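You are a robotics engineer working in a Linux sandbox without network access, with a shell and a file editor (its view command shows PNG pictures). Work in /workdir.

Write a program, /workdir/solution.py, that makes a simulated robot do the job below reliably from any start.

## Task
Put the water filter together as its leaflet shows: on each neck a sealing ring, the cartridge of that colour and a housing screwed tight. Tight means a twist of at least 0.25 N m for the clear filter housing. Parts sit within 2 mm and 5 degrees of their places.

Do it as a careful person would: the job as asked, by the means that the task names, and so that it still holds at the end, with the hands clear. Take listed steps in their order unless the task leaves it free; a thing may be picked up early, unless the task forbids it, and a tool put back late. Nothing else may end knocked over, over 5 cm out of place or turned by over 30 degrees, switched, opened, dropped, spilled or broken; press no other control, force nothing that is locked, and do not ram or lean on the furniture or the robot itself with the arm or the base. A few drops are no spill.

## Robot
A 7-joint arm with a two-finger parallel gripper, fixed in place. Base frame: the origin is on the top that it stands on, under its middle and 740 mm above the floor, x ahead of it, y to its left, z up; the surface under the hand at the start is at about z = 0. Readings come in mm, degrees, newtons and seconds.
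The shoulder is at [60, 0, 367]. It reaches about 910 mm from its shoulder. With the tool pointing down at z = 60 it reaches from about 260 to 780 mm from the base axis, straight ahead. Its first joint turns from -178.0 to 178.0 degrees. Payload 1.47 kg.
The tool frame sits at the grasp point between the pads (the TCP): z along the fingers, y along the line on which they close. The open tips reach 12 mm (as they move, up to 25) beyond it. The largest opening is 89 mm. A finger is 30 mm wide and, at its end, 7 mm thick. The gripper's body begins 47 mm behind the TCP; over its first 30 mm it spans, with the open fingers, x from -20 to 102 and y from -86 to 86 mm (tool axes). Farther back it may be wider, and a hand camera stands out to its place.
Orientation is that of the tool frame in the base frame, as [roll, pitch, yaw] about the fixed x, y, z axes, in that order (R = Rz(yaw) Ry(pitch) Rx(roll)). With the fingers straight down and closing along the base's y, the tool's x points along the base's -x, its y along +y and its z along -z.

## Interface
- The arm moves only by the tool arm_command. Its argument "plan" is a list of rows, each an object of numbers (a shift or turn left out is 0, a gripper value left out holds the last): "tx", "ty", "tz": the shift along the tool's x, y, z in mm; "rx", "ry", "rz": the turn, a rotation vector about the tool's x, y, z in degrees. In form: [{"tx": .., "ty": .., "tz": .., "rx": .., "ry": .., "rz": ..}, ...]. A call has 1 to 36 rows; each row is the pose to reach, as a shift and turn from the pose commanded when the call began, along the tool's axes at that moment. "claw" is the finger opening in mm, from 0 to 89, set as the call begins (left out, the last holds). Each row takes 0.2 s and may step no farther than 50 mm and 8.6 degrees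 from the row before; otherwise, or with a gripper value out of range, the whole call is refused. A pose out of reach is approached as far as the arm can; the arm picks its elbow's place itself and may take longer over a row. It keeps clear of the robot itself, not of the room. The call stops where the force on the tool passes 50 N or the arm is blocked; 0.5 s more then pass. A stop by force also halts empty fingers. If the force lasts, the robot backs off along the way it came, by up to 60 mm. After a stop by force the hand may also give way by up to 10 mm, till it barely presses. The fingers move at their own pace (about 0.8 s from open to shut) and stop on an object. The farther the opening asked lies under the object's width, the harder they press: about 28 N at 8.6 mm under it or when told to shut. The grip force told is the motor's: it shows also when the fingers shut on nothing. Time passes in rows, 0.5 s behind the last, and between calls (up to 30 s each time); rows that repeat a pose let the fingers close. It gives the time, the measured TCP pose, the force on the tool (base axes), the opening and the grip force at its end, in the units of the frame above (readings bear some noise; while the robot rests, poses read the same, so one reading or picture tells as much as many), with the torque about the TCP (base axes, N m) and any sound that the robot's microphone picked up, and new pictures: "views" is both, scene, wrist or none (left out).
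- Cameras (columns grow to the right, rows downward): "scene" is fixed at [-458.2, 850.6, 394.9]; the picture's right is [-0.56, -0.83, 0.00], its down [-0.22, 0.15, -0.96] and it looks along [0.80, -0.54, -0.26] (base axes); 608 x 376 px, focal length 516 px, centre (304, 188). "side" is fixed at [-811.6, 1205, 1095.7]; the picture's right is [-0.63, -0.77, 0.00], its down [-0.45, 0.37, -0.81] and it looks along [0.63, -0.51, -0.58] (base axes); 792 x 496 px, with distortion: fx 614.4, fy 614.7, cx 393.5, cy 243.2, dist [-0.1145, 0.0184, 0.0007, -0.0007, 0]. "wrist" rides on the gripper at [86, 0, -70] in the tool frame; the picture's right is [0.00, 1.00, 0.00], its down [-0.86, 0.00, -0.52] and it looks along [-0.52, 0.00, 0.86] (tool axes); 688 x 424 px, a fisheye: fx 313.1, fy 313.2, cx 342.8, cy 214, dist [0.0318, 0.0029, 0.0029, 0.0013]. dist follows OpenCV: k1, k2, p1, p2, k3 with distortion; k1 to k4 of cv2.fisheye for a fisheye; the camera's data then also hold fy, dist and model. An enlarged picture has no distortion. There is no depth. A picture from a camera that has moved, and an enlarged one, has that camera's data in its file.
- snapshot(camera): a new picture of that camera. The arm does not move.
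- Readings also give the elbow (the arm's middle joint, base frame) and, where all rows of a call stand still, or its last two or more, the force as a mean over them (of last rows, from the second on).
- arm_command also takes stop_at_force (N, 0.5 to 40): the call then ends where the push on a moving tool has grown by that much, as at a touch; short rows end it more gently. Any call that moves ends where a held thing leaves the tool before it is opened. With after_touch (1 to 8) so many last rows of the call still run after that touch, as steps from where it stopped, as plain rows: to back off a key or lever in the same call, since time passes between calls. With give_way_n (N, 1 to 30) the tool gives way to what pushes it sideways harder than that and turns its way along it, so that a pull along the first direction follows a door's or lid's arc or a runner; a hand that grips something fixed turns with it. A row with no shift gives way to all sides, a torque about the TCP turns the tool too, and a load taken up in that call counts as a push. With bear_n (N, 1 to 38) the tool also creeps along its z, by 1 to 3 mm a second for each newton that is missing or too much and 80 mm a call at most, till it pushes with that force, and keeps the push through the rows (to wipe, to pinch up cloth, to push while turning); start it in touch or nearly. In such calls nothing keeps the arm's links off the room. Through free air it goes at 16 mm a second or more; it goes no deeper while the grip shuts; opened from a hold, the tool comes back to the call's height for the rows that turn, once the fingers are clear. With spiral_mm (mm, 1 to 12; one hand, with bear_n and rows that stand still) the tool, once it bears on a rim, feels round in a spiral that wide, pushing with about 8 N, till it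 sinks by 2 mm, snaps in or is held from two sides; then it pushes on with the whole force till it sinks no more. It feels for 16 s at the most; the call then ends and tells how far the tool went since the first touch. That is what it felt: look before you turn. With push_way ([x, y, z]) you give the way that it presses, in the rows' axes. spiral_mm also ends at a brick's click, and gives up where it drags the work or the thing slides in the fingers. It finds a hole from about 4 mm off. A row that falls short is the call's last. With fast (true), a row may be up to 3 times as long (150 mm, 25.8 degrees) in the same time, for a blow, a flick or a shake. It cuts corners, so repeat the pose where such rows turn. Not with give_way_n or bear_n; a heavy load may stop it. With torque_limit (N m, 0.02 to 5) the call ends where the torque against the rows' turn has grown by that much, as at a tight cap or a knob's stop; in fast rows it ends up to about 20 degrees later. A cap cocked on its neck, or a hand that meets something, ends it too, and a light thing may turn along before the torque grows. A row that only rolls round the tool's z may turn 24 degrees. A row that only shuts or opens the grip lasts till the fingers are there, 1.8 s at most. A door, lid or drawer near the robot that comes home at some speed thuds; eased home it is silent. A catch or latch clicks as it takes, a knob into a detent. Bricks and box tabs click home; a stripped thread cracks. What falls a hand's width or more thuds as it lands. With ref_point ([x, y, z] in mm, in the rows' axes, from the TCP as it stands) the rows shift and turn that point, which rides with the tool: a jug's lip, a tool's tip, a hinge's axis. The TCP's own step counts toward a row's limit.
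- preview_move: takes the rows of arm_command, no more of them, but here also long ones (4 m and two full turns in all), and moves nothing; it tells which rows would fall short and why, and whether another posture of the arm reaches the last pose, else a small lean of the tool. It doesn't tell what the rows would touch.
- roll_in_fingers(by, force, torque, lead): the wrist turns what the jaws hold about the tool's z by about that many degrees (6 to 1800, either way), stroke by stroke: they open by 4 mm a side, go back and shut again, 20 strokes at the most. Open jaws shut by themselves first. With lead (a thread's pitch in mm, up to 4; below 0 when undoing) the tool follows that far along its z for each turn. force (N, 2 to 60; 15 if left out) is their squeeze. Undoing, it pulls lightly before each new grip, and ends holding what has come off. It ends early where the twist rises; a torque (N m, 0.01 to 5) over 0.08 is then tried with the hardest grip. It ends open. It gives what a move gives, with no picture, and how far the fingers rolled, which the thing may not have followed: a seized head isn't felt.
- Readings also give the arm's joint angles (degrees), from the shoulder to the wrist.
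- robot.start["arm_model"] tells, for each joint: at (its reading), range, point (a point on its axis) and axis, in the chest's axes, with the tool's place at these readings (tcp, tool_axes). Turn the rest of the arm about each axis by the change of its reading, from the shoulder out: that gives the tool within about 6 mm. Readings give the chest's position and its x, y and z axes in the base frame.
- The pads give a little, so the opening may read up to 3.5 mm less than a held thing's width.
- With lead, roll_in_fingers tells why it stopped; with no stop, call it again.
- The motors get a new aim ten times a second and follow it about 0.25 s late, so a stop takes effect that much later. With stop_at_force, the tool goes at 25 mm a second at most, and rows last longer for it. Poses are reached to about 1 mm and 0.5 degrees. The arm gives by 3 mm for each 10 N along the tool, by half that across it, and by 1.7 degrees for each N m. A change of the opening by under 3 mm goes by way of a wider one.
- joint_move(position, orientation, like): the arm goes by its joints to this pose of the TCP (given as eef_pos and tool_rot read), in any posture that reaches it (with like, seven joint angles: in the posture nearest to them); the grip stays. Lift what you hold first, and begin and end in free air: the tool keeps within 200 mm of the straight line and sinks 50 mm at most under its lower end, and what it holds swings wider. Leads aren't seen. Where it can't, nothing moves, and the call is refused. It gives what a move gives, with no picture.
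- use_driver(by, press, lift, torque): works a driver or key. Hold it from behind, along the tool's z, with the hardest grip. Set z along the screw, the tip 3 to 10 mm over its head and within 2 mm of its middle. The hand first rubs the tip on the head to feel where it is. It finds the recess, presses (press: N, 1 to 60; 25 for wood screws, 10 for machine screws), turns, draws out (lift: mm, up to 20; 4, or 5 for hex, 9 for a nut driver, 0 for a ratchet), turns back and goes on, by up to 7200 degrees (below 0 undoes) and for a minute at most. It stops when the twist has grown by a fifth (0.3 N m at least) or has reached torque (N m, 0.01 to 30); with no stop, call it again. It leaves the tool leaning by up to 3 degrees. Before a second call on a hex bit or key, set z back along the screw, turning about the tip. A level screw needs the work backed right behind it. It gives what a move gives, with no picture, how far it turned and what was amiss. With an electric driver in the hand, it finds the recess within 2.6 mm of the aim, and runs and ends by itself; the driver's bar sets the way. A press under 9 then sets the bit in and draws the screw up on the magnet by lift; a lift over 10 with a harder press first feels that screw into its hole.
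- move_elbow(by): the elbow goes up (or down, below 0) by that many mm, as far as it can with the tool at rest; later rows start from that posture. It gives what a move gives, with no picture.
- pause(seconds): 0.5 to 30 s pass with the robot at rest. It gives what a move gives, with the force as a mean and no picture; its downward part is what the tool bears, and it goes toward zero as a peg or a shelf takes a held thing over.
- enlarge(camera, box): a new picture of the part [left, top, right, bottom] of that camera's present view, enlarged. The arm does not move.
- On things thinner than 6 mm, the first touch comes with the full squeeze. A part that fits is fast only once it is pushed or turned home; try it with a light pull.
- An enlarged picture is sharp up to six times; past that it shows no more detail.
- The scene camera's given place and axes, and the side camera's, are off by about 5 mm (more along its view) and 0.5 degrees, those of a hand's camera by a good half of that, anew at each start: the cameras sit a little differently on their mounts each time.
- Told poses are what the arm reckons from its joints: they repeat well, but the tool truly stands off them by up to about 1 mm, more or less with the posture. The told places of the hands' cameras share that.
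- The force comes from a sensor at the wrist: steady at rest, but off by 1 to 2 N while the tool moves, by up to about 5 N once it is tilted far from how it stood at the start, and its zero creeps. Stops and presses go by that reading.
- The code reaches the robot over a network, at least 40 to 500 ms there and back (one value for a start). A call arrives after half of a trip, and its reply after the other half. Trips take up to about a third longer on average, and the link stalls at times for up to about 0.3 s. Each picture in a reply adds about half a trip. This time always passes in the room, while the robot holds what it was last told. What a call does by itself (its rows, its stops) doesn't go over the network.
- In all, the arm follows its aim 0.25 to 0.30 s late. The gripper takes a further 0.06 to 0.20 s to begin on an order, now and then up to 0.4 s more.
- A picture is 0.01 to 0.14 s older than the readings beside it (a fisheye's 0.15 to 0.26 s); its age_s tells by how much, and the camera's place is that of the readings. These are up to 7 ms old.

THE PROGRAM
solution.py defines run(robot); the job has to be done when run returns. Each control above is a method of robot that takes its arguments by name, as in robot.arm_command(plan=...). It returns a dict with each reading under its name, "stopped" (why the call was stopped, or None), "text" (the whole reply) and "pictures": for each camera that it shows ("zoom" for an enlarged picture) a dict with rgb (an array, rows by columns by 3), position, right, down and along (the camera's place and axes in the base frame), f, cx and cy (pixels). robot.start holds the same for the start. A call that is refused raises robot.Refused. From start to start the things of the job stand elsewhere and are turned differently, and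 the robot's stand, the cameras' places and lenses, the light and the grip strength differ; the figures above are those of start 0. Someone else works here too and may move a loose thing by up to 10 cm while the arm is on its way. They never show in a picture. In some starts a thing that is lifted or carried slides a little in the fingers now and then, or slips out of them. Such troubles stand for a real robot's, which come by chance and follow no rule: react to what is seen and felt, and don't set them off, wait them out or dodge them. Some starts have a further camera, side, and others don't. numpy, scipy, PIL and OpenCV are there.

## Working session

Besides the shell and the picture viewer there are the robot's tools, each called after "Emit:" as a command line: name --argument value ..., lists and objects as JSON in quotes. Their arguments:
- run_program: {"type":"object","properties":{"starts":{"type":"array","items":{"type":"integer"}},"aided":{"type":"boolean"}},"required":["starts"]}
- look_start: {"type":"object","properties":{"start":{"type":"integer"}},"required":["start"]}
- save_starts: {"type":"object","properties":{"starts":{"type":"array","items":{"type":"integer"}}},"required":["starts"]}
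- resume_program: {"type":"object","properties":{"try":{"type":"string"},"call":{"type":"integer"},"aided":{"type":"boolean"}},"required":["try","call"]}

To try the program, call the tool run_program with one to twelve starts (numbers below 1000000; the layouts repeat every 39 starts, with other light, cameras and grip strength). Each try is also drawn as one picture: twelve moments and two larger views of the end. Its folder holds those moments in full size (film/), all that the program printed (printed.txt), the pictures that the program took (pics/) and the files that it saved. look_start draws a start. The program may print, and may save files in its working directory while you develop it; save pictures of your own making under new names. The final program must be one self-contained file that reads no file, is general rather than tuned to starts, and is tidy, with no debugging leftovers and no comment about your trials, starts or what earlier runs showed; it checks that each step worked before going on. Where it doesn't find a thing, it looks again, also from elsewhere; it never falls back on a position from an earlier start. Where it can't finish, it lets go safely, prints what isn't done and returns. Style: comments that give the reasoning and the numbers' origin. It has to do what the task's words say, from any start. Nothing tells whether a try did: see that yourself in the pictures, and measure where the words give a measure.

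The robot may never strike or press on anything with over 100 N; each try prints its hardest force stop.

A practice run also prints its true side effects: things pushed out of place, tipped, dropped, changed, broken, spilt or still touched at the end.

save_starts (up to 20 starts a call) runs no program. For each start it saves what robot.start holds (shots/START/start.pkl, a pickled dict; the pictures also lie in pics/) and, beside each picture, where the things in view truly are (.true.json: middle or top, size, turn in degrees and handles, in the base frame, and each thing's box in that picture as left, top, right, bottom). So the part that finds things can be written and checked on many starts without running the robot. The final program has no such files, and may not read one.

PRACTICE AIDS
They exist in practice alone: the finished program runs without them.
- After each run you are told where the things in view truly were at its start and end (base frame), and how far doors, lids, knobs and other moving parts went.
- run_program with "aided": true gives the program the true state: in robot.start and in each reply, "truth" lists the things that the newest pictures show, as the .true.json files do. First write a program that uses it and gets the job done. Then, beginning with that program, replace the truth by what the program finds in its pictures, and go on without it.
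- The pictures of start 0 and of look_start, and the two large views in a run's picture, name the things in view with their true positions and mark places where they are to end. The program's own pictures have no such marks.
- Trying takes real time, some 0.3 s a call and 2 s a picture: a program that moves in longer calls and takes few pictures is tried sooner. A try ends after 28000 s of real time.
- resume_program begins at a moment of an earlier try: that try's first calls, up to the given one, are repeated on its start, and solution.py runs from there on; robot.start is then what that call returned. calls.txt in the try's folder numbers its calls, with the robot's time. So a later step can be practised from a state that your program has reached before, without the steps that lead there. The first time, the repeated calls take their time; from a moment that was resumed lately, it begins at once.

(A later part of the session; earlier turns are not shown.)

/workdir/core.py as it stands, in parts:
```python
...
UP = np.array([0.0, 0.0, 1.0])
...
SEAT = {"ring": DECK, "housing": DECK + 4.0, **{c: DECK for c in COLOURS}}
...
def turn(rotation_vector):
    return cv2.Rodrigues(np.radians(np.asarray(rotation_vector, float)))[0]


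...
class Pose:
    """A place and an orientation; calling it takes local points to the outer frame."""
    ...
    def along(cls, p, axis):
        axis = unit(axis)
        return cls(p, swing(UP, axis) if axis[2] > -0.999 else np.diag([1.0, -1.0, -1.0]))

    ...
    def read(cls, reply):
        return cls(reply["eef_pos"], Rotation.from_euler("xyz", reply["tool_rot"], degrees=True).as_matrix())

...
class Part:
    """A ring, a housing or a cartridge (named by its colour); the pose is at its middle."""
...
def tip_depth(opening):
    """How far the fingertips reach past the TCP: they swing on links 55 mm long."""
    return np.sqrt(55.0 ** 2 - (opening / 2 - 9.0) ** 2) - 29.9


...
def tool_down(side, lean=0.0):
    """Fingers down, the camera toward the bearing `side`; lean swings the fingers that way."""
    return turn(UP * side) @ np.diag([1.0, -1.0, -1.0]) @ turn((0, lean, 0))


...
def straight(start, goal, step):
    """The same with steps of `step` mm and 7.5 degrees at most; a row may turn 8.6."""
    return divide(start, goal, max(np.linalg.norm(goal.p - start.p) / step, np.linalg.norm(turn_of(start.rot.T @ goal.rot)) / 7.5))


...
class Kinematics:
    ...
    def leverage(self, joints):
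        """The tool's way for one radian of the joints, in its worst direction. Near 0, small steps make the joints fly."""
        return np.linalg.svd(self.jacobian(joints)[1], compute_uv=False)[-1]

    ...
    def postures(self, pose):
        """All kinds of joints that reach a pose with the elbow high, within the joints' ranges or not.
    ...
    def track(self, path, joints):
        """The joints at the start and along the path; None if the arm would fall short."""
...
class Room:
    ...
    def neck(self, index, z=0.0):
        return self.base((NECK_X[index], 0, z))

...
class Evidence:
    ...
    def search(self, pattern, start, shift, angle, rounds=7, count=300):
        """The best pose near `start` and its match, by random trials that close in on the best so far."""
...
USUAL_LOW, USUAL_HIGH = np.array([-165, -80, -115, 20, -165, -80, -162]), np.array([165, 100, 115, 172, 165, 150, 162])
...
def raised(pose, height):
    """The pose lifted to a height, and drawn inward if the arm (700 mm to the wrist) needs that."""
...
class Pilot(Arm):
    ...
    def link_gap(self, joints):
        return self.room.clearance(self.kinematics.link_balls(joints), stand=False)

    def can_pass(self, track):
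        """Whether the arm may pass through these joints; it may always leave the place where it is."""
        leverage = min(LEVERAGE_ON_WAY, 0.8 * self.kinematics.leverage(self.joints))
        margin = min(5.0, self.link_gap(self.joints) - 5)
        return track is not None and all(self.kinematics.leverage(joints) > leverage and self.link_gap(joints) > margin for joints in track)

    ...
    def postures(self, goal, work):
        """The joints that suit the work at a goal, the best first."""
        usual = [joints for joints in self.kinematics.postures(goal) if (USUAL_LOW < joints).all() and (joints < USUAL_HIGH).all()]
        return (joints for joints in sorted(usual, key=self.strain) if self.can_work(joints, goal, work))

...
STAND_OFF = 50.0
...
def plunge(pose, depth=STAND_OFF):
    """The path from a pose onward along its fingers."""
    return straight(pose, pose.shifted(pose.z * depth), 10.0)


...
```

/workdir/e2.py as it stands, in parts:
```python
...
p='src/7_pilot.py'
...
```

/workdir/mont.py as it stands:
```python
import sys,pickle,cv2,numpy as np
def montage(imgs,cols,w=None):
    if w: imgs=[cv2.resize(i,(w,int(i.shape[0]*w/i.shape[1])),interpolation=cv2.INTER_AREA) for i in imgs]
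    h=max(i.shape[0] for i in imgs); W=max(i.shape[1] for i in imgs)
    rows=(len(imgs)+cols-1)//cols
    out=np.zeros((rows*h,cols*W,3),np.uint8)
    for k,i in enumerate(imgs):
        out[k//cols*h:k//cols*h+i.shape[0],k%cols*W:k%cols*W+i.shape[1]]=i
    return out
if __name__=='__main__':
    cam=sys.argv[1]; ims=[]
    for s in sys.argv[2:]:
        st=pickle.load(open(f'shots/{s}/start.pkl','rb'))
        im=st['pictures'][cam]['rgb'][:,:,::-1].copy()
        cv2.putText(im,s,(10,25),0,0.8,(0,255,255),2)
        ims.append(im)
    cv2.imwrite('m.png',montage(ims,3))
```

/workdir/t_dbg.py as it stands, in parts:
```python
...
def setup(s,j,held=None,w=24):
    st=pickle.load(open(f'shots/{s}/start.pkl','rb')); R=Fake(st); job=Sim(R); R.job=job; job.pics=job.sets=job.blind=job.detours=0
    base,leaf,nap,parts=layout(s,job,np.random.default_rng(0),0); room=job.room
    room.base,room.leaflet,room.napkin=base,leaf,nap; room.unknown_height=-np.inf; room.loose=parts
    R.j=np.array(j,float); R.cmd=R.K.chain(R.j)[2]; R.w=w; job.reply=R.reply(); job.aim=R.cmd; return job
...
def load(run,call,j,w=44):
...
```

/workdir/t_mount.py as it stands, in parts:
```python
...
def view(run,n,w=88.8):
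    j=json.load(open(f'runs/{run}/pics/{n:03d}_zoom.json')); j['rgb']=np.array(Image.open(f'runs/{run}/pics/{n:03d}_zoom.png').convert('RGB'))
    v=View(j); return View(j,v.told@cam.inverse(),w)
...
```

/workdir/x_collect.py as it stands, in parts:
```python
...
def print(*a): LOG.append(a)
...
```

```bash
cd /workdir && export OMP_NUM_THREADS=1 OPENBLAS_NUM_THREADS=1 && cat > t_press.py <<'E'
from t_dbg import *
job=setup(36,[0,-20,0,140,0,50,0],w=46); room=job.room; K=job.kinematics
room.loose=[p for p in room.loose if p.kind!='ring']; room.stacks=[['ring'],['ring'],[]]
part=Part('ring',Pose.along(room.neck(2,51),turn((0,10,0))@UP)); room.loose.append(part)
h=SEAT['ring']+4+tip_depth(46)+6; print(h)
for side in (60,105,240,330):
    g=Pose(room.neck(2,h+STAND_OFF),tool_down(side)); w=plunge(g)
    for j in K.postures(g):
        if not ((USUAL_LOW<j).all() and (j<USUAL_HIGH).all()): continue
        t=K.track(w,j)
        print(side,j,'lev %.0f'%K.leverage(j),'link %.0f'%job.link_gap(j), None if t is None else (t[-1],'lev %.0f'%min(map(K.leverage,t)),'link %.0f'%min(map(job.link_gap,t))), job.can_pass(K.track(straight(g, raised(g, min(g.p[2] + 80, 260)), 20.0), j)))
E
python3 t_press.py
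```

```text
73.2883445878888
60 [ -64.   -8.   72.  161. -159.  -22.  108.] lev 15 link 90 (array([-135.,  -11.,  132.,  166., -130.,  -10.,   69.]), 'lev 12', 'link 61') False
60 [ -70.  -13.   73.  163. -149.  -24.   94.] lev 22 link 95 (array([-130.,  -11.,  126.,  167., -124.,  -11.,   61.]), 'lev 16', 'link 65') True
60 [ -73.  -19.   73.  165. -138.  -27.   80.] lev 31 link 85 (array([-124.,  -12.,  119.,  169., -118.,  -12.,   53.]), 'lev 16', 'link 69') False
60 [ -77.  -27.   74.  167. -126.  -32.   66.] lev 43 link 64 (array([-116.,  -13.,  110.,  171., -109.,  -13.,   44.]), 'lev 17', 'link 64') False
60 [ 109.  -28.  -74.  168.  124.  -33. -152.] lev 45 link 78 (array([ 146.,  -14., -108.,  171.,  108.,  -14., -131.]), 'lev 17', 'link 72') True
60 [ 113.  -41.  -77.  170.  113.  -44. -140.] lev 59 link 84 (array([ 133.,  -28.,  -98.,  174.,   93.,  -28., -119.]), 'lev 26', 'link 82') True
60 [ -82.  -41.   77.  170. -113.  -44.   52.] lev 59 link 57 (array([-102.,  -28.,   98.,  174.,  -93.,  -28.,   31.]), 'lev 26', 'link 57') True
105 [ -64.   -8.   72.  161. -159.  -22.   63.] lev 15 link 90 (array([-135.,  -11.,  132.,  166., -130.,  -10.,   24.]), 'lev 12', 'link 61') False
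105 [ 97.  -9. -72. 162. 158. -23. 121.] lev 16 link 86 (array([ 166.,  -11., -132.,  166.,  130.,  -10.,  159.]), 'lev 13', 'link 72') False
105 [ -70.  -13.   73.  163. -149.  -24.   49.] lev 22 link 95 (array([-130.,  -11.,  126.,  167., -124.,  -11.,   16.]), 'lev 16', 'link 65') True
105 [102. -13. -73. 163. 147. -24. 135.] lev 23 link 86 (array([ 161.,  -11., -125.,  168.,  123.,  -11.,  167.]), 'lev 16', 'link 74') True
105 [ -73.  -19.   73.  165. -138.  -27.   35.] lev 31 link 85 (array([-124.,  -12.,  119.,  169., -118.,  -12.,    8.]), 'lev 16', 'link 68') False
105 [106. -19. -73. 165. 136. -28. 149.] lev 33 link 87 (array([ 157.,  -11., -120.,  169.,  119.,  -11.,  172.]), 'lev 16', 'link 75') True
105 [ -77.  -27.   74.  167. -126.  -32.   21.] lev 43 link 64 (array([-116.,  -13.,  110.,  171., -109.,  -13.,   -1.]), 'lev 17', 'link 64') False
105 [ -82.  -41.   77.  170. -113.  -44.    7.] lev 59 link 57 (array([-102.,  -28.,   99.,  174.,  -93.,  -28.,  -14.]), 'lev 26', 'link 57') True
240 [ -64.   -8.   72.  161. -159.  -22.  -72.] lev 15 link 90 (array([-135.,  -11.,  132.,  166., -130.,  -10., -111.]), 'lev 12', 'link 61') False
240 [ 97.  -9. -72. 162. 158. -23. -14.] lev 16 link 86 (array([ 166.,  -11., -132.,  166.,  130.,  -10.,   24.]), 'lev 13', 'link 73') False
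240 [ -70.  -13.   73.  163. -149.  -24.  -86.] lev 22 link 95 (array([-130.,  -11.,  126.,  167., -124.,  -11., -119.]), 'lev 16', 'link 65') True
240 [102. -13. -73. 163. 147. -24.  -0.] lev 23 link 86 (array([ 161.,  -11., -125.,  168.,  123.,  -11.,   32.]), 'lev 16', 'link 74') True
240 [ -73.  -19.   73.  165. -138.  -27. -100.] lev 31 link 85 (array([-124.,  -12.,  119.,  169., -118.,  -12., -127.]), 'lev 16', 'link 69') False
240 [106. -19. -73. 165. 136. -28.  14.] lev 33 link 87 (array([ 155.,  -12., -117.,  169.,  117.,  -12.,   40.]), 'lev 16', 'link 75') True
240 [ -77.  -27.   74.  167. -126.  -32. -114.] lev 43 link 64 (array([-116.,  -13.,  110.,  171., -109.,  -13., -136.]), 'lev 17', 'link 64') False
240 [109. -28. -74. 168. 124. -33.  28.] lev 45 link 78 (array([ 146.,  -14., -108.,  171.,  108.,  -14.,   49.]), 'lev 17', 'link 72') True
240 [113. -41. -77. 170. 113. -44.  40.] lev 59 link 84 (array([134., -28., -99., 174.,  93., -28.,  61.]), 'lev 26', 'link 82') True
240 [ -82.  -41.   77.  170. -113.  -44. -128.] lev 59 link 57 (array([-102.,  -28.,   99.,  174.,  -93.,  -28., -149.]), 'lev 26', 'link 57') True
330 [  97.   -9.  -72.  162.  158.  -23. -104.] lev 16 link 86 (array([ 166.,  -11., -132.,  166.,  130.,  -10.,  -66.]), 'lev 13', 'link 73') False
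330 [102. -13. -73. 163. 147. -24. -90.] lev 23 link 86 (array([ 161.,  -11., -125.,  168.,  123.,  -11.,  -58.]), 'lev 16', 'link 75') True
330 [106. -19. -73. 165. 136. -28. -76.] lev 33 link 87 (array([ 155.,  -12., -117.,  169.,  117.,  -12.,  -50.]), 'lev 16', 'link 75') True
330 [ -77.  -27.   74.  167. -126.  -32.  156.] lev 43 link 64 (array([-116.,  -13.,  110.,  171., -109.,  -13.,  134.]), 'lev 17', 'link 64') False
330 [109. -28. -74. 168. 124. -33. -62.] lev 45 link 78 (array([ 146.,  -14., -108.,  171.,  108.,  -14.,  -41.]), 'lev 17', 'link 72') True
330 [113. -41. -77. 170. 113. -44. -50.] lev 59 link 84 (array([134., -28., -98., 174.,  93., -28., -29.]), 'lev 26', 'link 82') True
330 [ -82.  -41.   77.  170. -113.  -44.  142.] lev 59 link 57 (array([-102.,  -28.,   99.,  174.,  -93.,  -28.,  121.]), 'lev 26', 'link 57') True
```

View /workdir/runs/043_start174/film.png

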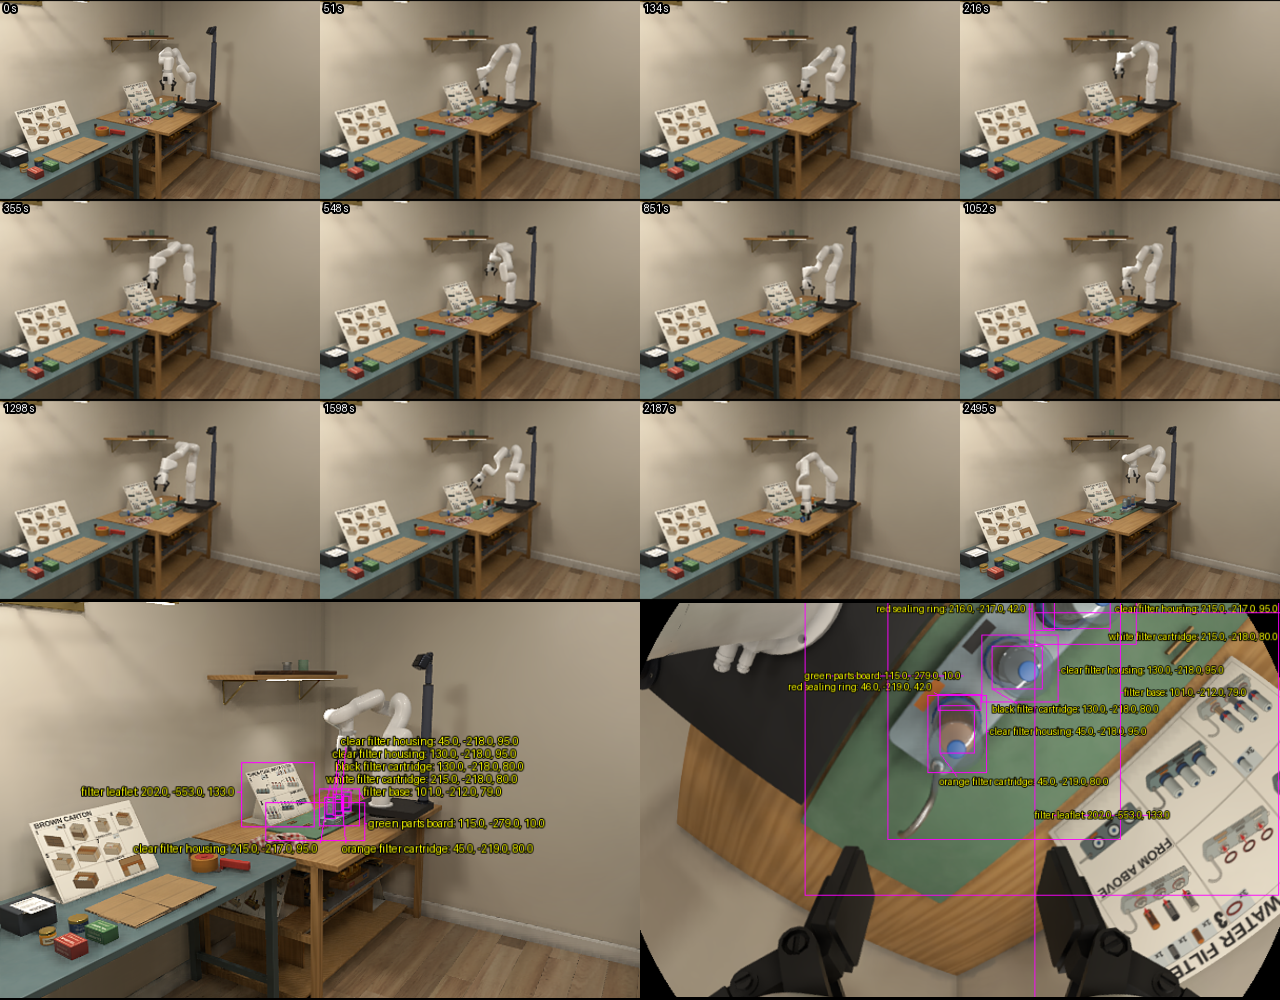

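```bash
cd /workdir && cat runs/043_start174/printed.txt; ls runs/043_start174/pics/*zoom.png | awk -F/ '{print $4}' | sed 's/_zoom.png//' | tr '\n' ' '; echo; python3 -c "
import pickle;print(pickle.load(open('shots/36/start.pkl','rb'))['arm_model']['range'])"; head -c 600 runs/043_start174/pics/000_wrist.json
```

```text
Looking again, because the ring slipped out of the fingers
Looking again, because the ring slipped out of the fingers
Looking again, because the ring does not sit home
Looking again, because row 8 steps farther than a row can; nothing moved
Looking again, because the ring does not sit home
Looking again, because the ring does not sit home
Looking again, because the ring does not sit home
Looking again, because the fingers missed the ring
The filter is put together.
046 050 054 058 062 067 084 092 1002 1011 1014 1019 1025 1033 1037 1040 1043 104 108 1091 1099 1109 1112 1115 1135 1143 1152 1155 1163 1169 119 1205 1208 1211 1216 1222 127 130 1357 135 1365 1368 1372 1379 1388 1391 1398 1404 1418 1421 1424 1446 1500 186 189 192 196 199 208 286 289 293 297 300 304 318 325 328 332 341 344 347 364 452 455 458 462 465 480 489 492 500 520 527 530 533 543 546 549 565 568 571 580 615 618 621 625 628 643 646 656 659 662 665 680 684 693 696 751 754 757 761 764 779 782 791 795 798 801 816 819 828 831 887 890 893 896 899 903 975 979 982 985 988 
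[[-175.0, 175.0], [-116.0, 118.0], [-175.0, 175.0], [-3.0, 181.0], [-175.0, 175.0], [-95.0, 178.0], [-175.0, 175.0]]
{"position": [405.1, -20.4, 378.1], "right": [0.0002, 1.0, -0.0023], "down": [0.8561, 0.001, 0.5169], "along": [0.5169, -0.0021, -0.8561], "f": 313.1, "cx": 342.8, "cy": 214.0, "fy": 313.2, "dist": [0.0318, 0.0029, 0.0029, 0.0013], "model": "fisheye", "age_s": 0.188}
```

```bash
cd /workdir && cat > mz.py <<'E'
import sys
from mont import *
ims=[]; run=sys.argv[1]; cols=int(sys.argv[2]); size=1280//cols
import os
for n in map(int,sys.argv[3:]):
    f=[f for f in (f'runs/{run}/pics/{n:03d}_zoom.png',f'runs/{run}/pics/{n:03d}_wrist.png') if os.path.exists(f)][0]
    im=cv2.imread(f); s=size/max(im.shape[:2]); im=cv2.resize(im,None,fx=s,fy=s,interpolation=cv2.INTER_AREA); cv2.putText(im,str(n),(5,20),0,.7,(0,255,255),2); ims.append(im)
cv2.imwrite('m.png',montage(ims,cols))
E
python3 mz.py 043_start174 6 297 300 304 318 325 328 332 341 344 347 364 462 465 480 489 492 500 520 527 530 533 543 546 549 565 568 571 580 625 628 643 646 656 659 662 665
```

```text
(no output)
```

View /workdir/m.png

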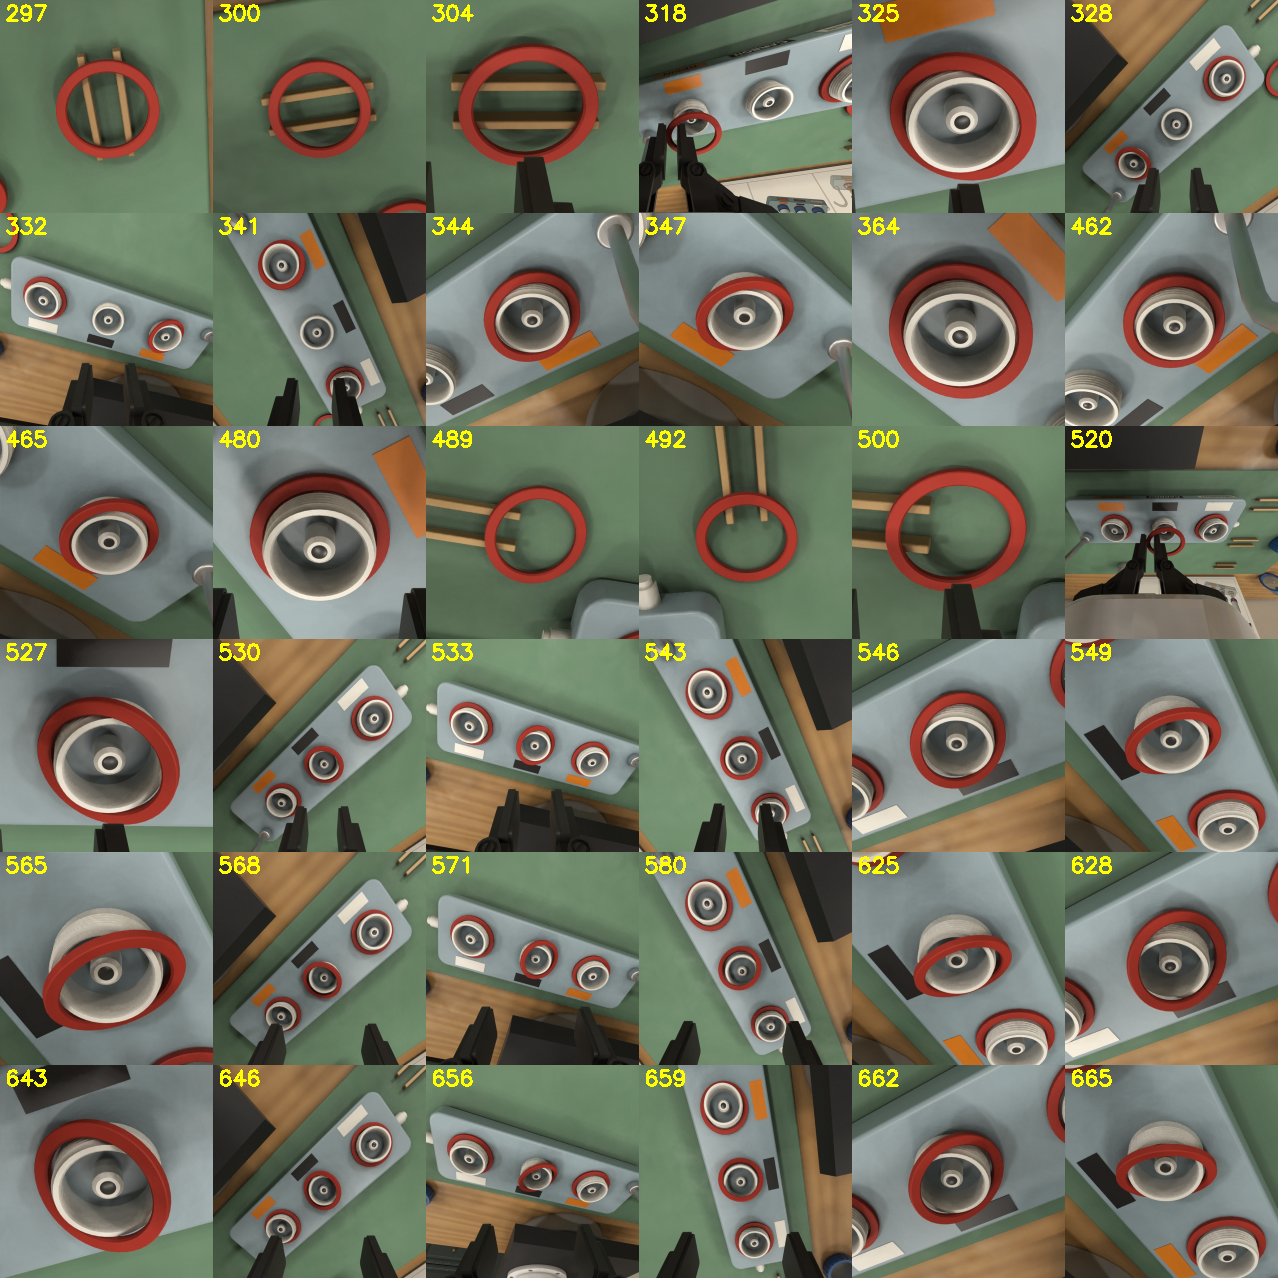

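```bash
cd /workdir && python3 mz.py 043_start174 6 680 684 693 696 761 764 779 782 791 795 798 801 816 819 828 831 896 899 903 985 988 1002 1011 1014 1019 1025 1033 1037 1040 1043
```

```text
(no output)
```

View /workdir/m.png

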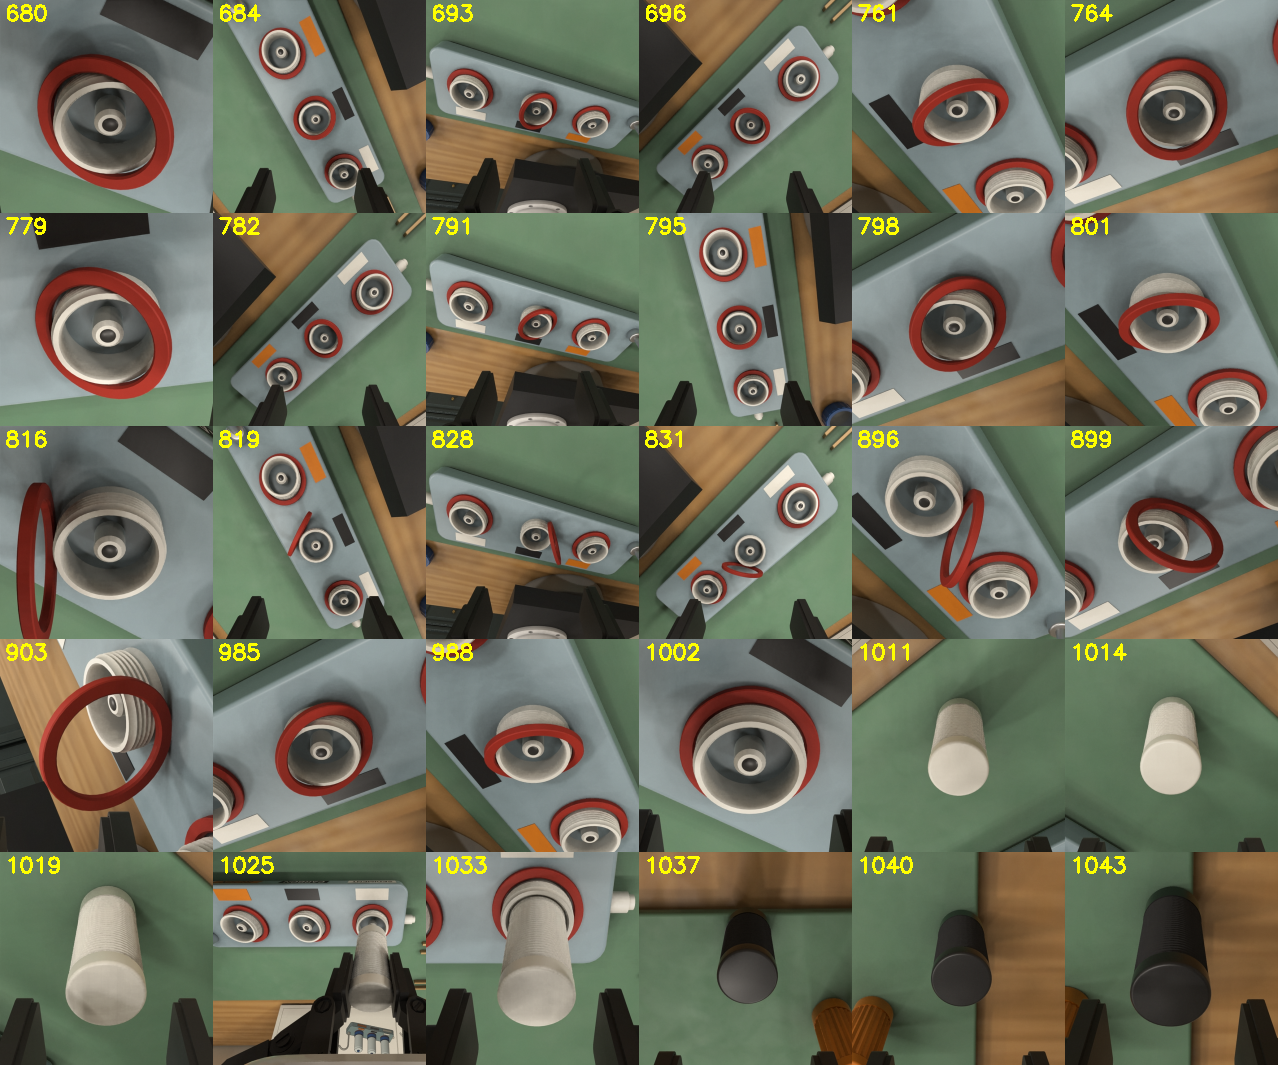

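```bash
cd /workdir; ls -d runs/*/ | while read d; do [ -f $d/log.txt ] && echo -n "$(basename $d) "; done; echo; grep -v " pic " runs/038_start118/log.txt | cut -c1-200 | sed -n '/>place/,+22p' | head -30
```

```text
015_start104 015_start39 015_start68 016_start0 018_start0 018_start21 018_start28 018_start5 023_start12 026_start13 030_start52 032_start59 033_start67 033_start91 034_start41 034_start44 034_start55 034_start60 034_start70 034_start77 037_start48 037_start63 037_start66 037_start72 037_start80 037_start83 037_start90 037_start94 038_start118 038_start121 038_start123 038_start124 038_start128 038_start131 038_start134 038_start140 038_start142 038_start143 038_start146 038_start149 039_start142 040_start142 041_start142 042_start142 
  52    92  149  >place (0)
  55    99  180   joint_move [304.7  64.5 185.9] [ -40.   -0.   57.  143.   -2.   70. -132.] [ 4. -1. -1.] None None None
  55   101  182   REFUSED joint_move it found no way there; nothing moved [ -86.   27.  101.  145.  -18.   75. -138.] [282.  76. 199.]
  55   101  183   REFUSED joint_move it found no way there; nothing moved [ -85.   26.   99.  143.  -17.   76. -138.] [288.  70. 204.]
  55   101  184   REFUSED joint_move it found no way there; nothing moved [ -85.   27.  103.  147.  -20.   76. -140.] [270.  75. 198.]
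  55   101  185   REFUSED joint_move it found no way there; nothing moved [ -85.   26.  103.  146.  -19.   74. -140.] [283.  79. 199.]
  55   101  185   REFUSED joint_move it found no way there; nothing moved [ -87.   28.  102.  146.  -18.   77. -136.] [274.  68. 201.]
  55   101  186   REFUSED joint_move it found no way there; nothing moved [ -85.   28.  102.  145.  -19.   76. -138.] [284.  77. 202.]
  57   107  193   REFUSED joint_move it found no way there; nothing moved [-124.   54.  138.  148.  -34.   80. -144.] [342.  12. 325.]
  57   107  194   REFUSED joint_move it found no way there; nothing moved [-123.   53.  136.  146.  -32.   81. -144.] [342.   6. 327.]
  57   107  195   REFUSED joint_move it found no way there; nothing moved [-123.   54.  140.  149.  -36.   81. -146.] [336.  13. 322.]
  57   107  196   REFUSED joint_move it found no way there; nothing moved [-123.   53.  139.  148.  -34.   79. -146.] [344.  18. 326.]
  57   107  198   REFUSED joint_move it found no way there; nothing moved [-125.   55.  138.  149.  -34.   82. -142.] [334.   1. 324.]
  57   107  199   REFUSED joint_move it found no way there; nothing moved [-123.   55.  139.  148.  -35.   81. -144.] [345.  10. 331.]
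  60   111  205   joint_move [282.8  96.2 208. ] [ -39.    7.   70.  138.  -12.   81. -162.] [ 6. -2. -2.] None None None
  61   112  209   joint_move [294.   41.2 155. ] [ -80.   27.   93.  150.  -33.   68. -149.] [ 3. -5.  0.] None None None
  62   114  212   joint_move [341.7  12.1 181.1] [-119.   44.  114.  162.  -52.   53. -139.] [-7. -1.  0.] None None None
  64   118  216   travel  -> P[342.   12.  100.9]/y179.5/l0 | P[341.8  11.  100.8]/y179.5/l0 w11.2 F [0.1 0.5 0.1] J [ -95.   27.   83.  162.  -63.   30. -133.] None
  64   118  216   >align (0, 76.00)
  65   118  219    fit_part  -> (ring@[341.6  32.9  77.8]/[-1. -0. 57.], 0.98)
  65   118  219    held ring@[ 0.  21.3 23. ]/[  0.   0. -57.] => ring@[ 0.4 22.  23. ]/[  1.  -1. -57.]
  65   118  219    fit_base  -> (P[281.3 -25.9  -0.1]/y-135.6/l0, 0.99)
  68   124  228   feel (P[342.7  12.   77.1]/y179.5/l1) -> True | P[342.6  10.9  81.7]/y179.4/l1 w11.2 F [-0.7  0.1  1.2] J [ -84.   28.   71.  159.  -67.   29. -129.] stopped in row 11: the force on 
  87   155  286  >place (1)
  90   162  309   joint_move [525.7   9.4 209. ] [ -7.   2.   8. 143. -35.  19.  50.] [-11.  -1.  -3.] None None None
  91   164  314   joint_move [531.7  31.  190.7] [ 22.   8. -28. 143. -76.  -2.  52.] [-2.  2. -1.] None None None
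  91   166  315   REFUSED joint_move it found no way there; nothing moved [  56.   13.  -68.  144. -114.  -23.   51.] [442.  41. 169.]
  91   166  316   REFUSED joint_move it found no way there; nothing moved [  57.   12.  -70.  142. -113.  -22.   52.] [467.  28. 185.]
  91   166  317   REFUSED joint_move it found no way there; nothing moved [  57.   14.  -66.  145. -116.  -22.   49.] [426.  51. 157.]
  91   166  317   REFUSED joint_move it found no way there; nothing moved [  57.   12.  -66.  144. -115.  -23.   49.] [437.  62. 172.]
```

```bash
cd /workdir && cat > t_rings.py <<'E'
import glob,re,sys,numpy as np
np.set_printoptions(suppress=True,precision=1,linewidth=200)
vec=lambda s:np.array(s.split(),float)
rows=[]
for f in sorted(glob.glob('runs/0[3-9]*/log.txt')):
    L=open(f).read().split('\n'); kind=None
    for i,l in enumerate(L):
        m=re.search(r'>fit \((\w+), (\d)',l)
        if m: kind,idx=m.group(1),int(m.group(2))
        if kind=='ring' and 'release  -> ring' in l:
            j=i+1
            while j<len(L) and not re.search(r'sits_home|set_down|>',L[j][15:].replace('->','')): j+=1
            if j>=len(L) or 'sits_home' not in L[j]: continue
            rel=vec(re.search(r'ring@\[(.*?)\]',l).group(1))
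            k=j+1
            while 'sits_home  ->' not in L[k] and '!' not in L[k]: k+=1
            ok='True' in L[k]
            back=L[max(0,i-40):i][::-1]
            base=[b for b in back if 'fit_base' in b][0]; bp=vec(re.search(r'P\[(.*?)\]',base).group(1)); by=float(re.search(r'/y([-\d.]+)',base).group(1))
            neck=bp+np.array([np.cos(np.radians(by)),np.sin(np.radians(by)),0])*(idx-1)*85
            held=[b for b in back if ' held ' in b][0].split('=>')[1].strip()
            fe=[b for b in back if ' feel ' in b][0]; F=re.search(r'F \[(.*?)\]',fe).group(1); yaw=float(re.findall(r'/y([-\d.]+)',fe)[1])
            nfeel=0
            for b in back:
                if 'fit_base' in b: break
                nfeel+=' feel ' in b
            d=rel-neck; c,s=np.cos(np.radians(yaw)),np.sin(np.radians(yaw)); side=np.sign(vec(re.search(r'\[(.*?)\]',held).group(1))[1])
            dt=np.array([c*d[0]+s*d[1],(s*d[0]-c*d[1])*side])
            seen=re.search(r'ring@(.*)',L[j+2] if 'fit_part' in L[j+2] else L[j+1])
            print(f.split('/')[1][:12],idx,'OK ' if ok else 'BAD','r%3.0f'%np.hypot(neck[0]-60,neck[1]),'d',dt,'z%.1f'%rel[2],held[5:],'F',vec(F),nfeel,re.search(r' w([\d.]+)',fe).group(1))
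E
python3 t_rings.py > o1.txt; grep -c OK o1.txt; grep BAD o1.txt; echo; head -60 o1.txt | tail -45
```

```text
66
030_start52 1 BAD r176 d [0.  0.1] z58.2 [ 0.8 21.7 23. ]/[ -1.  -1. -57.] F [ 0.6 -0.2  1.7] 3 11.2
030_start52 2 BAD r202 d [-0.5 -0. ] z58.4 [ 1.3 21.3 22.9]/[ -0.  -1. -57.] F [0.5 0.2 2.3] 3 11.2
032_start59 2 BAD r286 d [0.2 0.1] z60.0 [-0.2 21.7 21.9]/[  3.  -1. -57.] F [0.2 0.  0.7] 1 10.8
034_start55 2 BAD r202 d [0.4 0.1] z55.4 [-11.7 -21.4  27.5]/[ 14.  -1. -56.] F [ 0.5 -0.3  0.1] 1 5.2
034_start60 1 BAD r222 d [-0.4  0.1] z57.7 [-1.1 20.9 22.9]/[  1.  -1. -57.] F [-0.3  0.   0.1] 1 10.8
034_start60 2 BAD r248 d [-0.  -0.3] z58.4 [-0.  20.8 23.2]/[  1.  -0. -57.] F [ 0.2 -0.6  1. ] 1 10.8
034_start77 1 BAD r349 d [-0.1 -0.3] z57.4 [ -0.2 -20.7  23.9]/[  1.   0. -57.] F [0.1 0.1 0.4] 1 11.2
037_start63 2 BAD r185 d [-0.1 -0.4] z59.1 [-0.3 20.8 23. ]/[  5.  -0. -57.] F [0.4 1.  0.2] 1 11.1
037_start66 2 BAD r228 d [0.  0.2] z58.1 [-0.  22.  23.5]/[  0.   0. -57.] F [ 0.1 -0.6  0.7] 2 10.8
037_start72 2 BAD r287 d [-0.2  0.3] z59.7 [ -0.7 -21.7  22.2]/[  5.   0. -57.] F [-0.3  0.3  0.8] 3 11.2
037_start83 2 BAD r286 d [-0.3  0.2] z58.2 [  0.7 -21.8  22.9]/[ -1.   0. -57.] F [-0.1  0.7  0.6] 2 11.2
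037_start83 1 BAD r347 d [ 0.  -0.2] z56.3 [  0.7 -22.   25. ]/[ -0.  -1. -57.] F [0.3 0.6 1.2] 1 11.2
037_start94 0 BAD r190 d [ 0.3 -0.3] z58.9 [-1.3 21.6 22.8]/[ -0.  -0. -57.] F [-0.1  0.1  0.2] 1 11.2
037_start94 1 BAD r175 d [0.4 0. ] z61.0 [-0.7 21.8 21.8]/[ -5.  -0. -57.] F [0.4 0.2 0.3] 1 10.8
038_start123 0 BAD r246 d [-0.4 -0.3] z59.9 [ 0.2 20.8 22.4]/[ -6.  -1. -57.] F [-0.5  0.2  0.6] 1 10.8
038_start123 2 BAD r176 d [-0.5 -0.8] z59.1 [-0.8 21.3 22.8]/[ -3.  -0. -57.] F [ 0.  -0.2  0.5] 3 10.8
038_start124 2 BAD r182 d [ 0.  -0.5] z60.0 [-0.3 21.9 22.1]/[ -2.   0. -57.] F [-0.3 -0.1  0.5] 2 10.7
038_start128 0 BAD r417 d [-0.5 -0.2] z60.2 [ -0.4 -20.8  22.3]/[  7.   1. -57.] F [-0.2 -0.5  0.7] 1 10.8
038_start131 0 BAD r417 d [-0.1 -0. ] z59.2 [ -0.2 -21.8  22.6]/[  2.   1. -57.] F [0.2 0.2 0.5] 1 10.9
038_start131 2 BAD r287 d [0.1 0.3] z60.2 [  0.1 -21.9  22.7]/[  6.   0. -57.] F [0.4 0.1 0. ] 1 11.2
038_start134 0 BAD r417 d [-0.5 -0. ] z61.5 [ -0.9 -21.8  21.3]/[  8.   1. -57.] F [-0.1 -0.6  0.5] 1 11.2
038_start134 1 BAD r348 d [-0.4 -0.2] z60.6 [  0.3 -22.2  22. ]/[  6.   0. -57.] F [-0.4 -0.2  0.7] 1 11.2
038_start140 0 BAD r417 d [-0.5 -0.1] z57.7 [  0.7 -20.9  23.1]/[  0.   0. -57.] F [0.  0.2 0.4] 3 11.2
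038_start143 1 BAD r195 d [-0.1  0. ] z58.3 [ 1.  21.7 22.7]/[  0.  -0. -57.] F [0.3 0.1 1. ] 2 10.8

034_start44 0 OK  r416 d [0.2 0.3] z58.8 [  0.  -21.5  22.7]/[  3.   1. -57.] F [-0.1 -0.1  1. ] 1 10.8
034_start44 1 OK  r347 d [-0.  -0.1] z58.5 [  0.1 -21.5  23.2]/[  4.   0. -57.] F [0.2 0.  0.6] 1 10.8
034_start44 2 OK  r286 d [-0.5  0.4] z58.6 [ -0.4 -21.5  22.7]/[  1.   0. -57.] F [-0.2  0.1  1. ] 3 10.8
034_start55 0 OK  r192 d [-0.5  0.1] z57.5 [  0.3 -21.   23.8]/[  0.   0. -57.] F [-0.2 -0.5  1.2] 1 11.2
034_start55 1 OK  r178 d [0.3 0. ] z58.6 [ 0.  20.6 23.1]/[  3.   0. -57.] F [-0.1 -0.1  1.1] 1 10.8
034_start55 2 BAD r202 d [0.4 0.1] z55.4 [-11.7 -21.4  27.5]/[ 14.  -1. -56.] F [ 0.5 -0.3  0.1] 1 5.2
034_start60 0 OK  r227 d [0.3 0.1] z58.6 [-0.7 21.  22.7]/[  1.  -0. -57.] F [-0.1 -0.2 -0.1] 1 11.1
034_start60 1 BAD r222 d [-0.4  0.1] z57.7 [-1.1 20.9 22.9]/[  1.  -1. -57.] F [-0.3  0.   0.1] 1 10.8
034_start60 2 BAD r248 d [-0.  -0.3] z58.4 [-0.  20.8 23.2]/[  1.  -0. -57.] F [ 0.2 -0.6  1. ] 1 10.8
034_start70 0 OK  r416 d [ 0.2 -0.3] z59.2 [ -0.5 -21.8  22.2]/[  2.   1. -57.] F [ 0.4 -0.2  0.2] 1 10.9
034_start70 1 OK  r347 d [-0.  -0.3] z58.7 [  0.  -22.   22.6]/[  1.   0. -57.] F [0.1 0.3 0. ] 1 10.9
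034_start70 2 OK  r286 d [-0.1  0.5] z58.8 [ -0.8 -21.6  22.7]/[  2.   0. -57.] F [ 0.3 -0.2  0.2] 3 10.9
034_start77 0 OK  r418 d [-0.5 -0.2] z58.9 [ -0.4 -20.8  22.4]/[  1.   1. -57.] F [ 0.1 -0.1  0.3] 1 11.2
034_start77 1 BAD r349 d [-0.1 -0.3] z57.4 [ -0.2 -20.7  23.9]/[  1.   0. -57.] F [0.1 0.1 0.4] 1 11.2
034_start77 2 OK  r287 d [0.4 0.3] z59.9 [  0.8 -20.9  22.2]/[  4.   1. -57.] F [-0.3  0.1  0. ] 3 11.2
037_start48 0 OK  r418 d [-0.2 -0.6] z58.9 [  0.1 -20.9  22.5]/[  1.  -0. -57.] F [-0.2 -0.2  0.3] 3 10.8
037_start48 1 OK  r348 d [ 0.3 -0.3] z58.6 [ 0.8 21.8 22.8]/[ -1.  -1. -57.] F [0.7 0.4 0.7] 1 10.8
037_start48 2 OK  r287 d [-0.2 -0.1] z58.4 [  0.1 -20.8  22.7]/[  1.   0. -57.] F [ 0.8 -0.4  0.5] 1 11.2
037_start63 0 OK  r285 d [ 0.2 -0.1] z58.6 [ -0.2 -21.2  22.9]/[  2.   1. -57.] F [ 0.1 -0.1 -0.1] 1 11.1
037_start63 1 OK  r225 d [-0.4 -0.3] z60.7 [  0.5 -21.4  20.9]/[  3.   1. -57.] F [-0.3 -0.2 -0.3] 3 11.1
037_start63 2 BAD r185 d [-0.1 -0.4] z59.1 [-0.3 20.8 23. ]/[  5.  -0. -57.] F [0.4 1.  0.2] 1 11.1
037_start66 0 OK  r243 d [ 0.3 -0.3] z58.7 [  0.2 -20.7  23.7]/[  4.   0. -57.] F [-0.4  0.   1. ] 1 10.8
037_start66 1 OK  r220 d [-0.2  0.3] z57.4 [  1.3 -21.2  24.1]/[  1.   0. -57.] F [-0.6 -0.3  0.8] 1 10.8
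037_start66 2 BAD r228 d [0.  0.2] z58.1 [-0.  22.  23.5]/[  0.   0. -57.] F [ 0.1 -0.6  0.7] 2 10.8
037_start72 0 OK  r417 d [-0.2  0.1] z59.7 [ -0.6 -21.6  22.2]/[  4.   1. -57.] F [0.1 0.1 0.9] 1 11.2
037_start72 1 OK  r348 d [-0.1  0.2] z58.8 [-0.6 21.1 22.6]/[  2.  -1. -57.] F [-0.3  0.6  1.2] 3 11.2
037_start72 2 BAD r287 d [-0.2  0.3] z59.7 [ -0.7 -21.7  22.2]/[  5.   0. -57.] F [-0.3  0.3  0.8] 3 11.2
037_start80 0 OK  r216 d [-0.2  0.2] z58.9 [-1.3 21.4 22.4]/[  1.  -1. -57.] F [0.1 0.3 0.7] 1 10.8
037_start80 1 OK  r181 d [-0.2 -0.1] z58.3 [-0.5 20.6 23. ]/[  2.  -1. -57.] F [ 0.1 -0.2  1.3] 1 11.2
037_start80 2 OK  r184 d [0.2 0.4] z58.1 [ -0.4 -20.8  23.3]/[  1.   0. -57.] F [0.4 0.6 0.4] 2 11.2
037_start83 0 OK  r416 d [-0.5  0.1] z58.3 [  0.4 -21.9  23.2]/[  3.   0. -57.] F [0.1 0.3 0.6] 3 10.9
037_start83 2 BAD r286 d [-0.3  0.2] z58.2 [  0.7 -21.8  22.9]/[ -1.   0. -57.] F [-0.1  0.7  0.6] 2 11.2
037_start83 1 BAD r347 d [ 0.  -0.2] z56.3 [  0.7 -22.   25. ]/[ -0.  -1. -57.] F [0.3 0.6 1.2] 1 11.2
037_start90 0 OK  r190 d [-0.  -0.1] z58.5 [ -0.7 -21.4  22.7]/[  1.   1. -57.] F [ 0.  -0.5  1. ] 1 10.9
037_start90 1 OK  r177 d [ 1.  -0.2] z58.1 [ 0.3 21.5 22.8]/[  1.  -1. -57.] F [-0.1 -0.2  1.1] 3 10.9
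037_start90 2 OK  r202 d [ 0.2 -0.1] z58.7 [ -0.8 -21.3  22.8]/[ -2.   0. -57.] F [-0.1 -0.5  1.1] 3 10.9
037_start94 0 BAD r190 d [ 0.3 -0.3] z58.9 [-1.3 21.6 22.8]/[ -0.  -0. -57.] F [-0.1  0.1  0.2] 1 11.2
037_start94 1 BAD r175 d [0.4 0. ] z61.0 [-0.7 21.8 21.8]/[ -5.  -0. -57.] F [0.4 0.2 0.3] 1 10.8
037_start94 2 OK  r201 d [-0.2  0.1] z59.5 [  0.2 -21.5  22.2]/[ -1.   1. -57.] F [0.2 0.2 0.9] 1 11.2
038_start118 0 OK  r284 d [0.1 0.3] z58.3 [ 0.4 22.  23. ]/[  1.  -1. -57.] F [0.  0.2 0.8] 2 11.2
038_start118 1 OK  r223 d [-0.1 -0. ] z58.3 [  1.3 -21.6  22.7]/[  0.   1. -57.] F [-0.1  0.   0.7] 3 10.8
038_start118 2 OK  r184 d [0.2 0. ] z60.6 [-1.3 21.4 22.3]/[ -7.  -0. -57.] F [-0.3 -0.2  0.7] 1 11.2
038_start121 0 OK  r353 d [0. 0.] z58.9 [  0.9 -21.2  22.1]/[  0.   1. -57.] F [0.  0.1 0.3] 1 11.3
038_start121 1 OK  r279 d [ 0.2 -0.2] z58.7 [  1.  -21.5  22.5]/[  0.   0. -57.] F [0.1 0.  0.5] 1 10.8
038_start121 2 OK  r215 d [-0.9  0.3] z57.3 [  0.7 -21.4  24.1]/[  1.   0. -57.] F [-0.1 -0.3  0.3] 3 11.3
```

```bash
cd /workdir && cat > t_rings2.py <<'E'
import glob,re,sys,numpy as np
np.set_printoptions(suppress=True,precision=1,linewidth=200)
vec=lambda s:np.array(s.split(),float)
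for f in sorted(glob.glob('runs/0[3-9]*/log.txt')):
    L=open(f).read().split('\n')
    for i,l in enumerate(L):
        if '>press_home (ring' in l:
            p,a=re.search(r'ring@\[(.*?)\]/\[(.*?)\]',l).groups(); p,a=vec(p),vec(a)
            k=i+1
            while 'sits_home  ->' not in L[k] and '!' not in L[k]: k+=1
            base=[b for b in L[:i][::-1] if 'fit_base' in b][0]; bp=vec(re.search(r'P\[(.*?)\]',base).group(1)); by=float(re.search(r'/y([-\d.]+)',base).group(1))
            idx=int(re.search(r', (\d)\)',l).group(1)); neck=bp+np.array([np.cos(np.radians(by)),np.sin(np.radians(by)),0])*(idx-1)*85
            t=np.hypot(*a[:2]); u=a[:2]/max(t,1e-6)
            w=[re.search(r'\| P\[(.*?)\]',b).group(1).split()[2] for b in L[i:k] if ' feel ' in b or 'push_down' in b]
            print(f.split('/')[1][:12],l.split()[0],idx,'z%.1f'%p[2],'tilt %.0f'%np.degrees(np.arcsin(min(1,t/57.3))),'off toward low %.1f'%((p-neck)[:2]@u),w,L[k][15:].strip()[:60])
E
python3 t_rings2.py
```

```text
030_start52 137 1 z50.2 tilt 10 off toward low 0.1 ['67.7', '67.5'] sits_home  -> True
030_start52 188 2 z50.4 tilt 14 off toward low 0.2 ['79.6', '77.'] sits_home  -> False
030_start52 233 2 z50.1 tilt 10 off toward low -0.1 ['68.', '67.5'] sits_home  -> True
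032_start59 124 2 z49.7 tilt 10 off toward low -0.1 ['67.6', '67.3'] sits_home  -> True
034_start55 200 2 z51.1 tilt 20 off toward low 0.9 ['81.3', '73.8'] sits_home  -> True
034_start60 122 1 z51.2 tilt 14 off toward low -0.5 ['77.9', '67.'] sits_home  -> True
034_start60 177 2 z51.9 tilt 15 off toward low -0.6 ['79.9', '78.9'] sits_home  -> False
034_start60 247 2 z51.1 tilt 14 off toward low -0.0 ['80.9', '77.1'] sits_home  -> True
034_start77 93 1 z50.3 tilt 12 off toward low 0.2 ['81.2', '67.6'] sits_home  -> True
037_start63 159 2 z50.8 tilt 14 off toward low 0.0 ['82.5', '67.1'] sits_home  -> True
037_start66 172 2 z50.9 tilt 11 off toward low -0.6 ['67.8', '67.1'] sits_home  -> True
037_start72 126 2 z48.4 tilt 13 off toward low -0.2 ['67.7', '67.3'] sits_home  -> True
037_start83 247 2 z49.8 tilt 10 off toward low -0.3 ['67.5', '66.9'] sits_home  -> True
037_start83 297 1 z49.9 tilt 9 off toward low -0.3 ['68.', '66.9'] sits_home  -> True
037_start94 172 0 z48.9 tilt 13 off toward low -1.9 ['68.1', '67.1'] sits_home  -> True
037_start94 226 1 z49.7 tilt 14 off toward low -0.2 [] !press_home Trouble("something is in the hand's way at the n
037_start94 275 1 z49.3 tilt 14 off toward low 0.2 ['68.1', '67.3'] sits_home  -> True
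038_start123 92 0 z49.6 tilt 10 off toward low -0.2 ['80.1', '66.9'] sits_home  -> True
038_start123 199 2 z50.9 tilt 12 off toward low -0.0 ['73.3', '67.4'] sits_home  -> True
038_start124 268 2 z50.0 tilt 11 off toward low -0.1 ['73.6', '64.7'] sits_home  -> True
038_start128 82 0 z48.9 tilt 14 off toward low -0.1 ['73.4', '66.7'] sits_home  -> True
038_start131 73 0 z50.3 tilt 12 off toward low -0.3 ['73.4', '67.5'] sits_home  -> True
038_start131 140 2 z50.8 tilt 12 off toward low 0.0 ['72.7', '67.5'] sits_home  -> True
038_start134 64 0 z50.0 tilt 13 off toward low -0.4 ['73.3', '66.9'] sits_home  -> True
038_start134 107 1 z49.8 tilt 13 off toward low 0.0 ['74.2', '66.8'] sits_home  -> True
038_start140 76 0 z48.7 tilt 12 off toward low -0.2 ['73.9', '66.5'] sits_home  -> True
038_start143 283 1 z50.5 tilt 11 off toward low -0.6 ['73.3', '67.1'] sits_home  -> True
```

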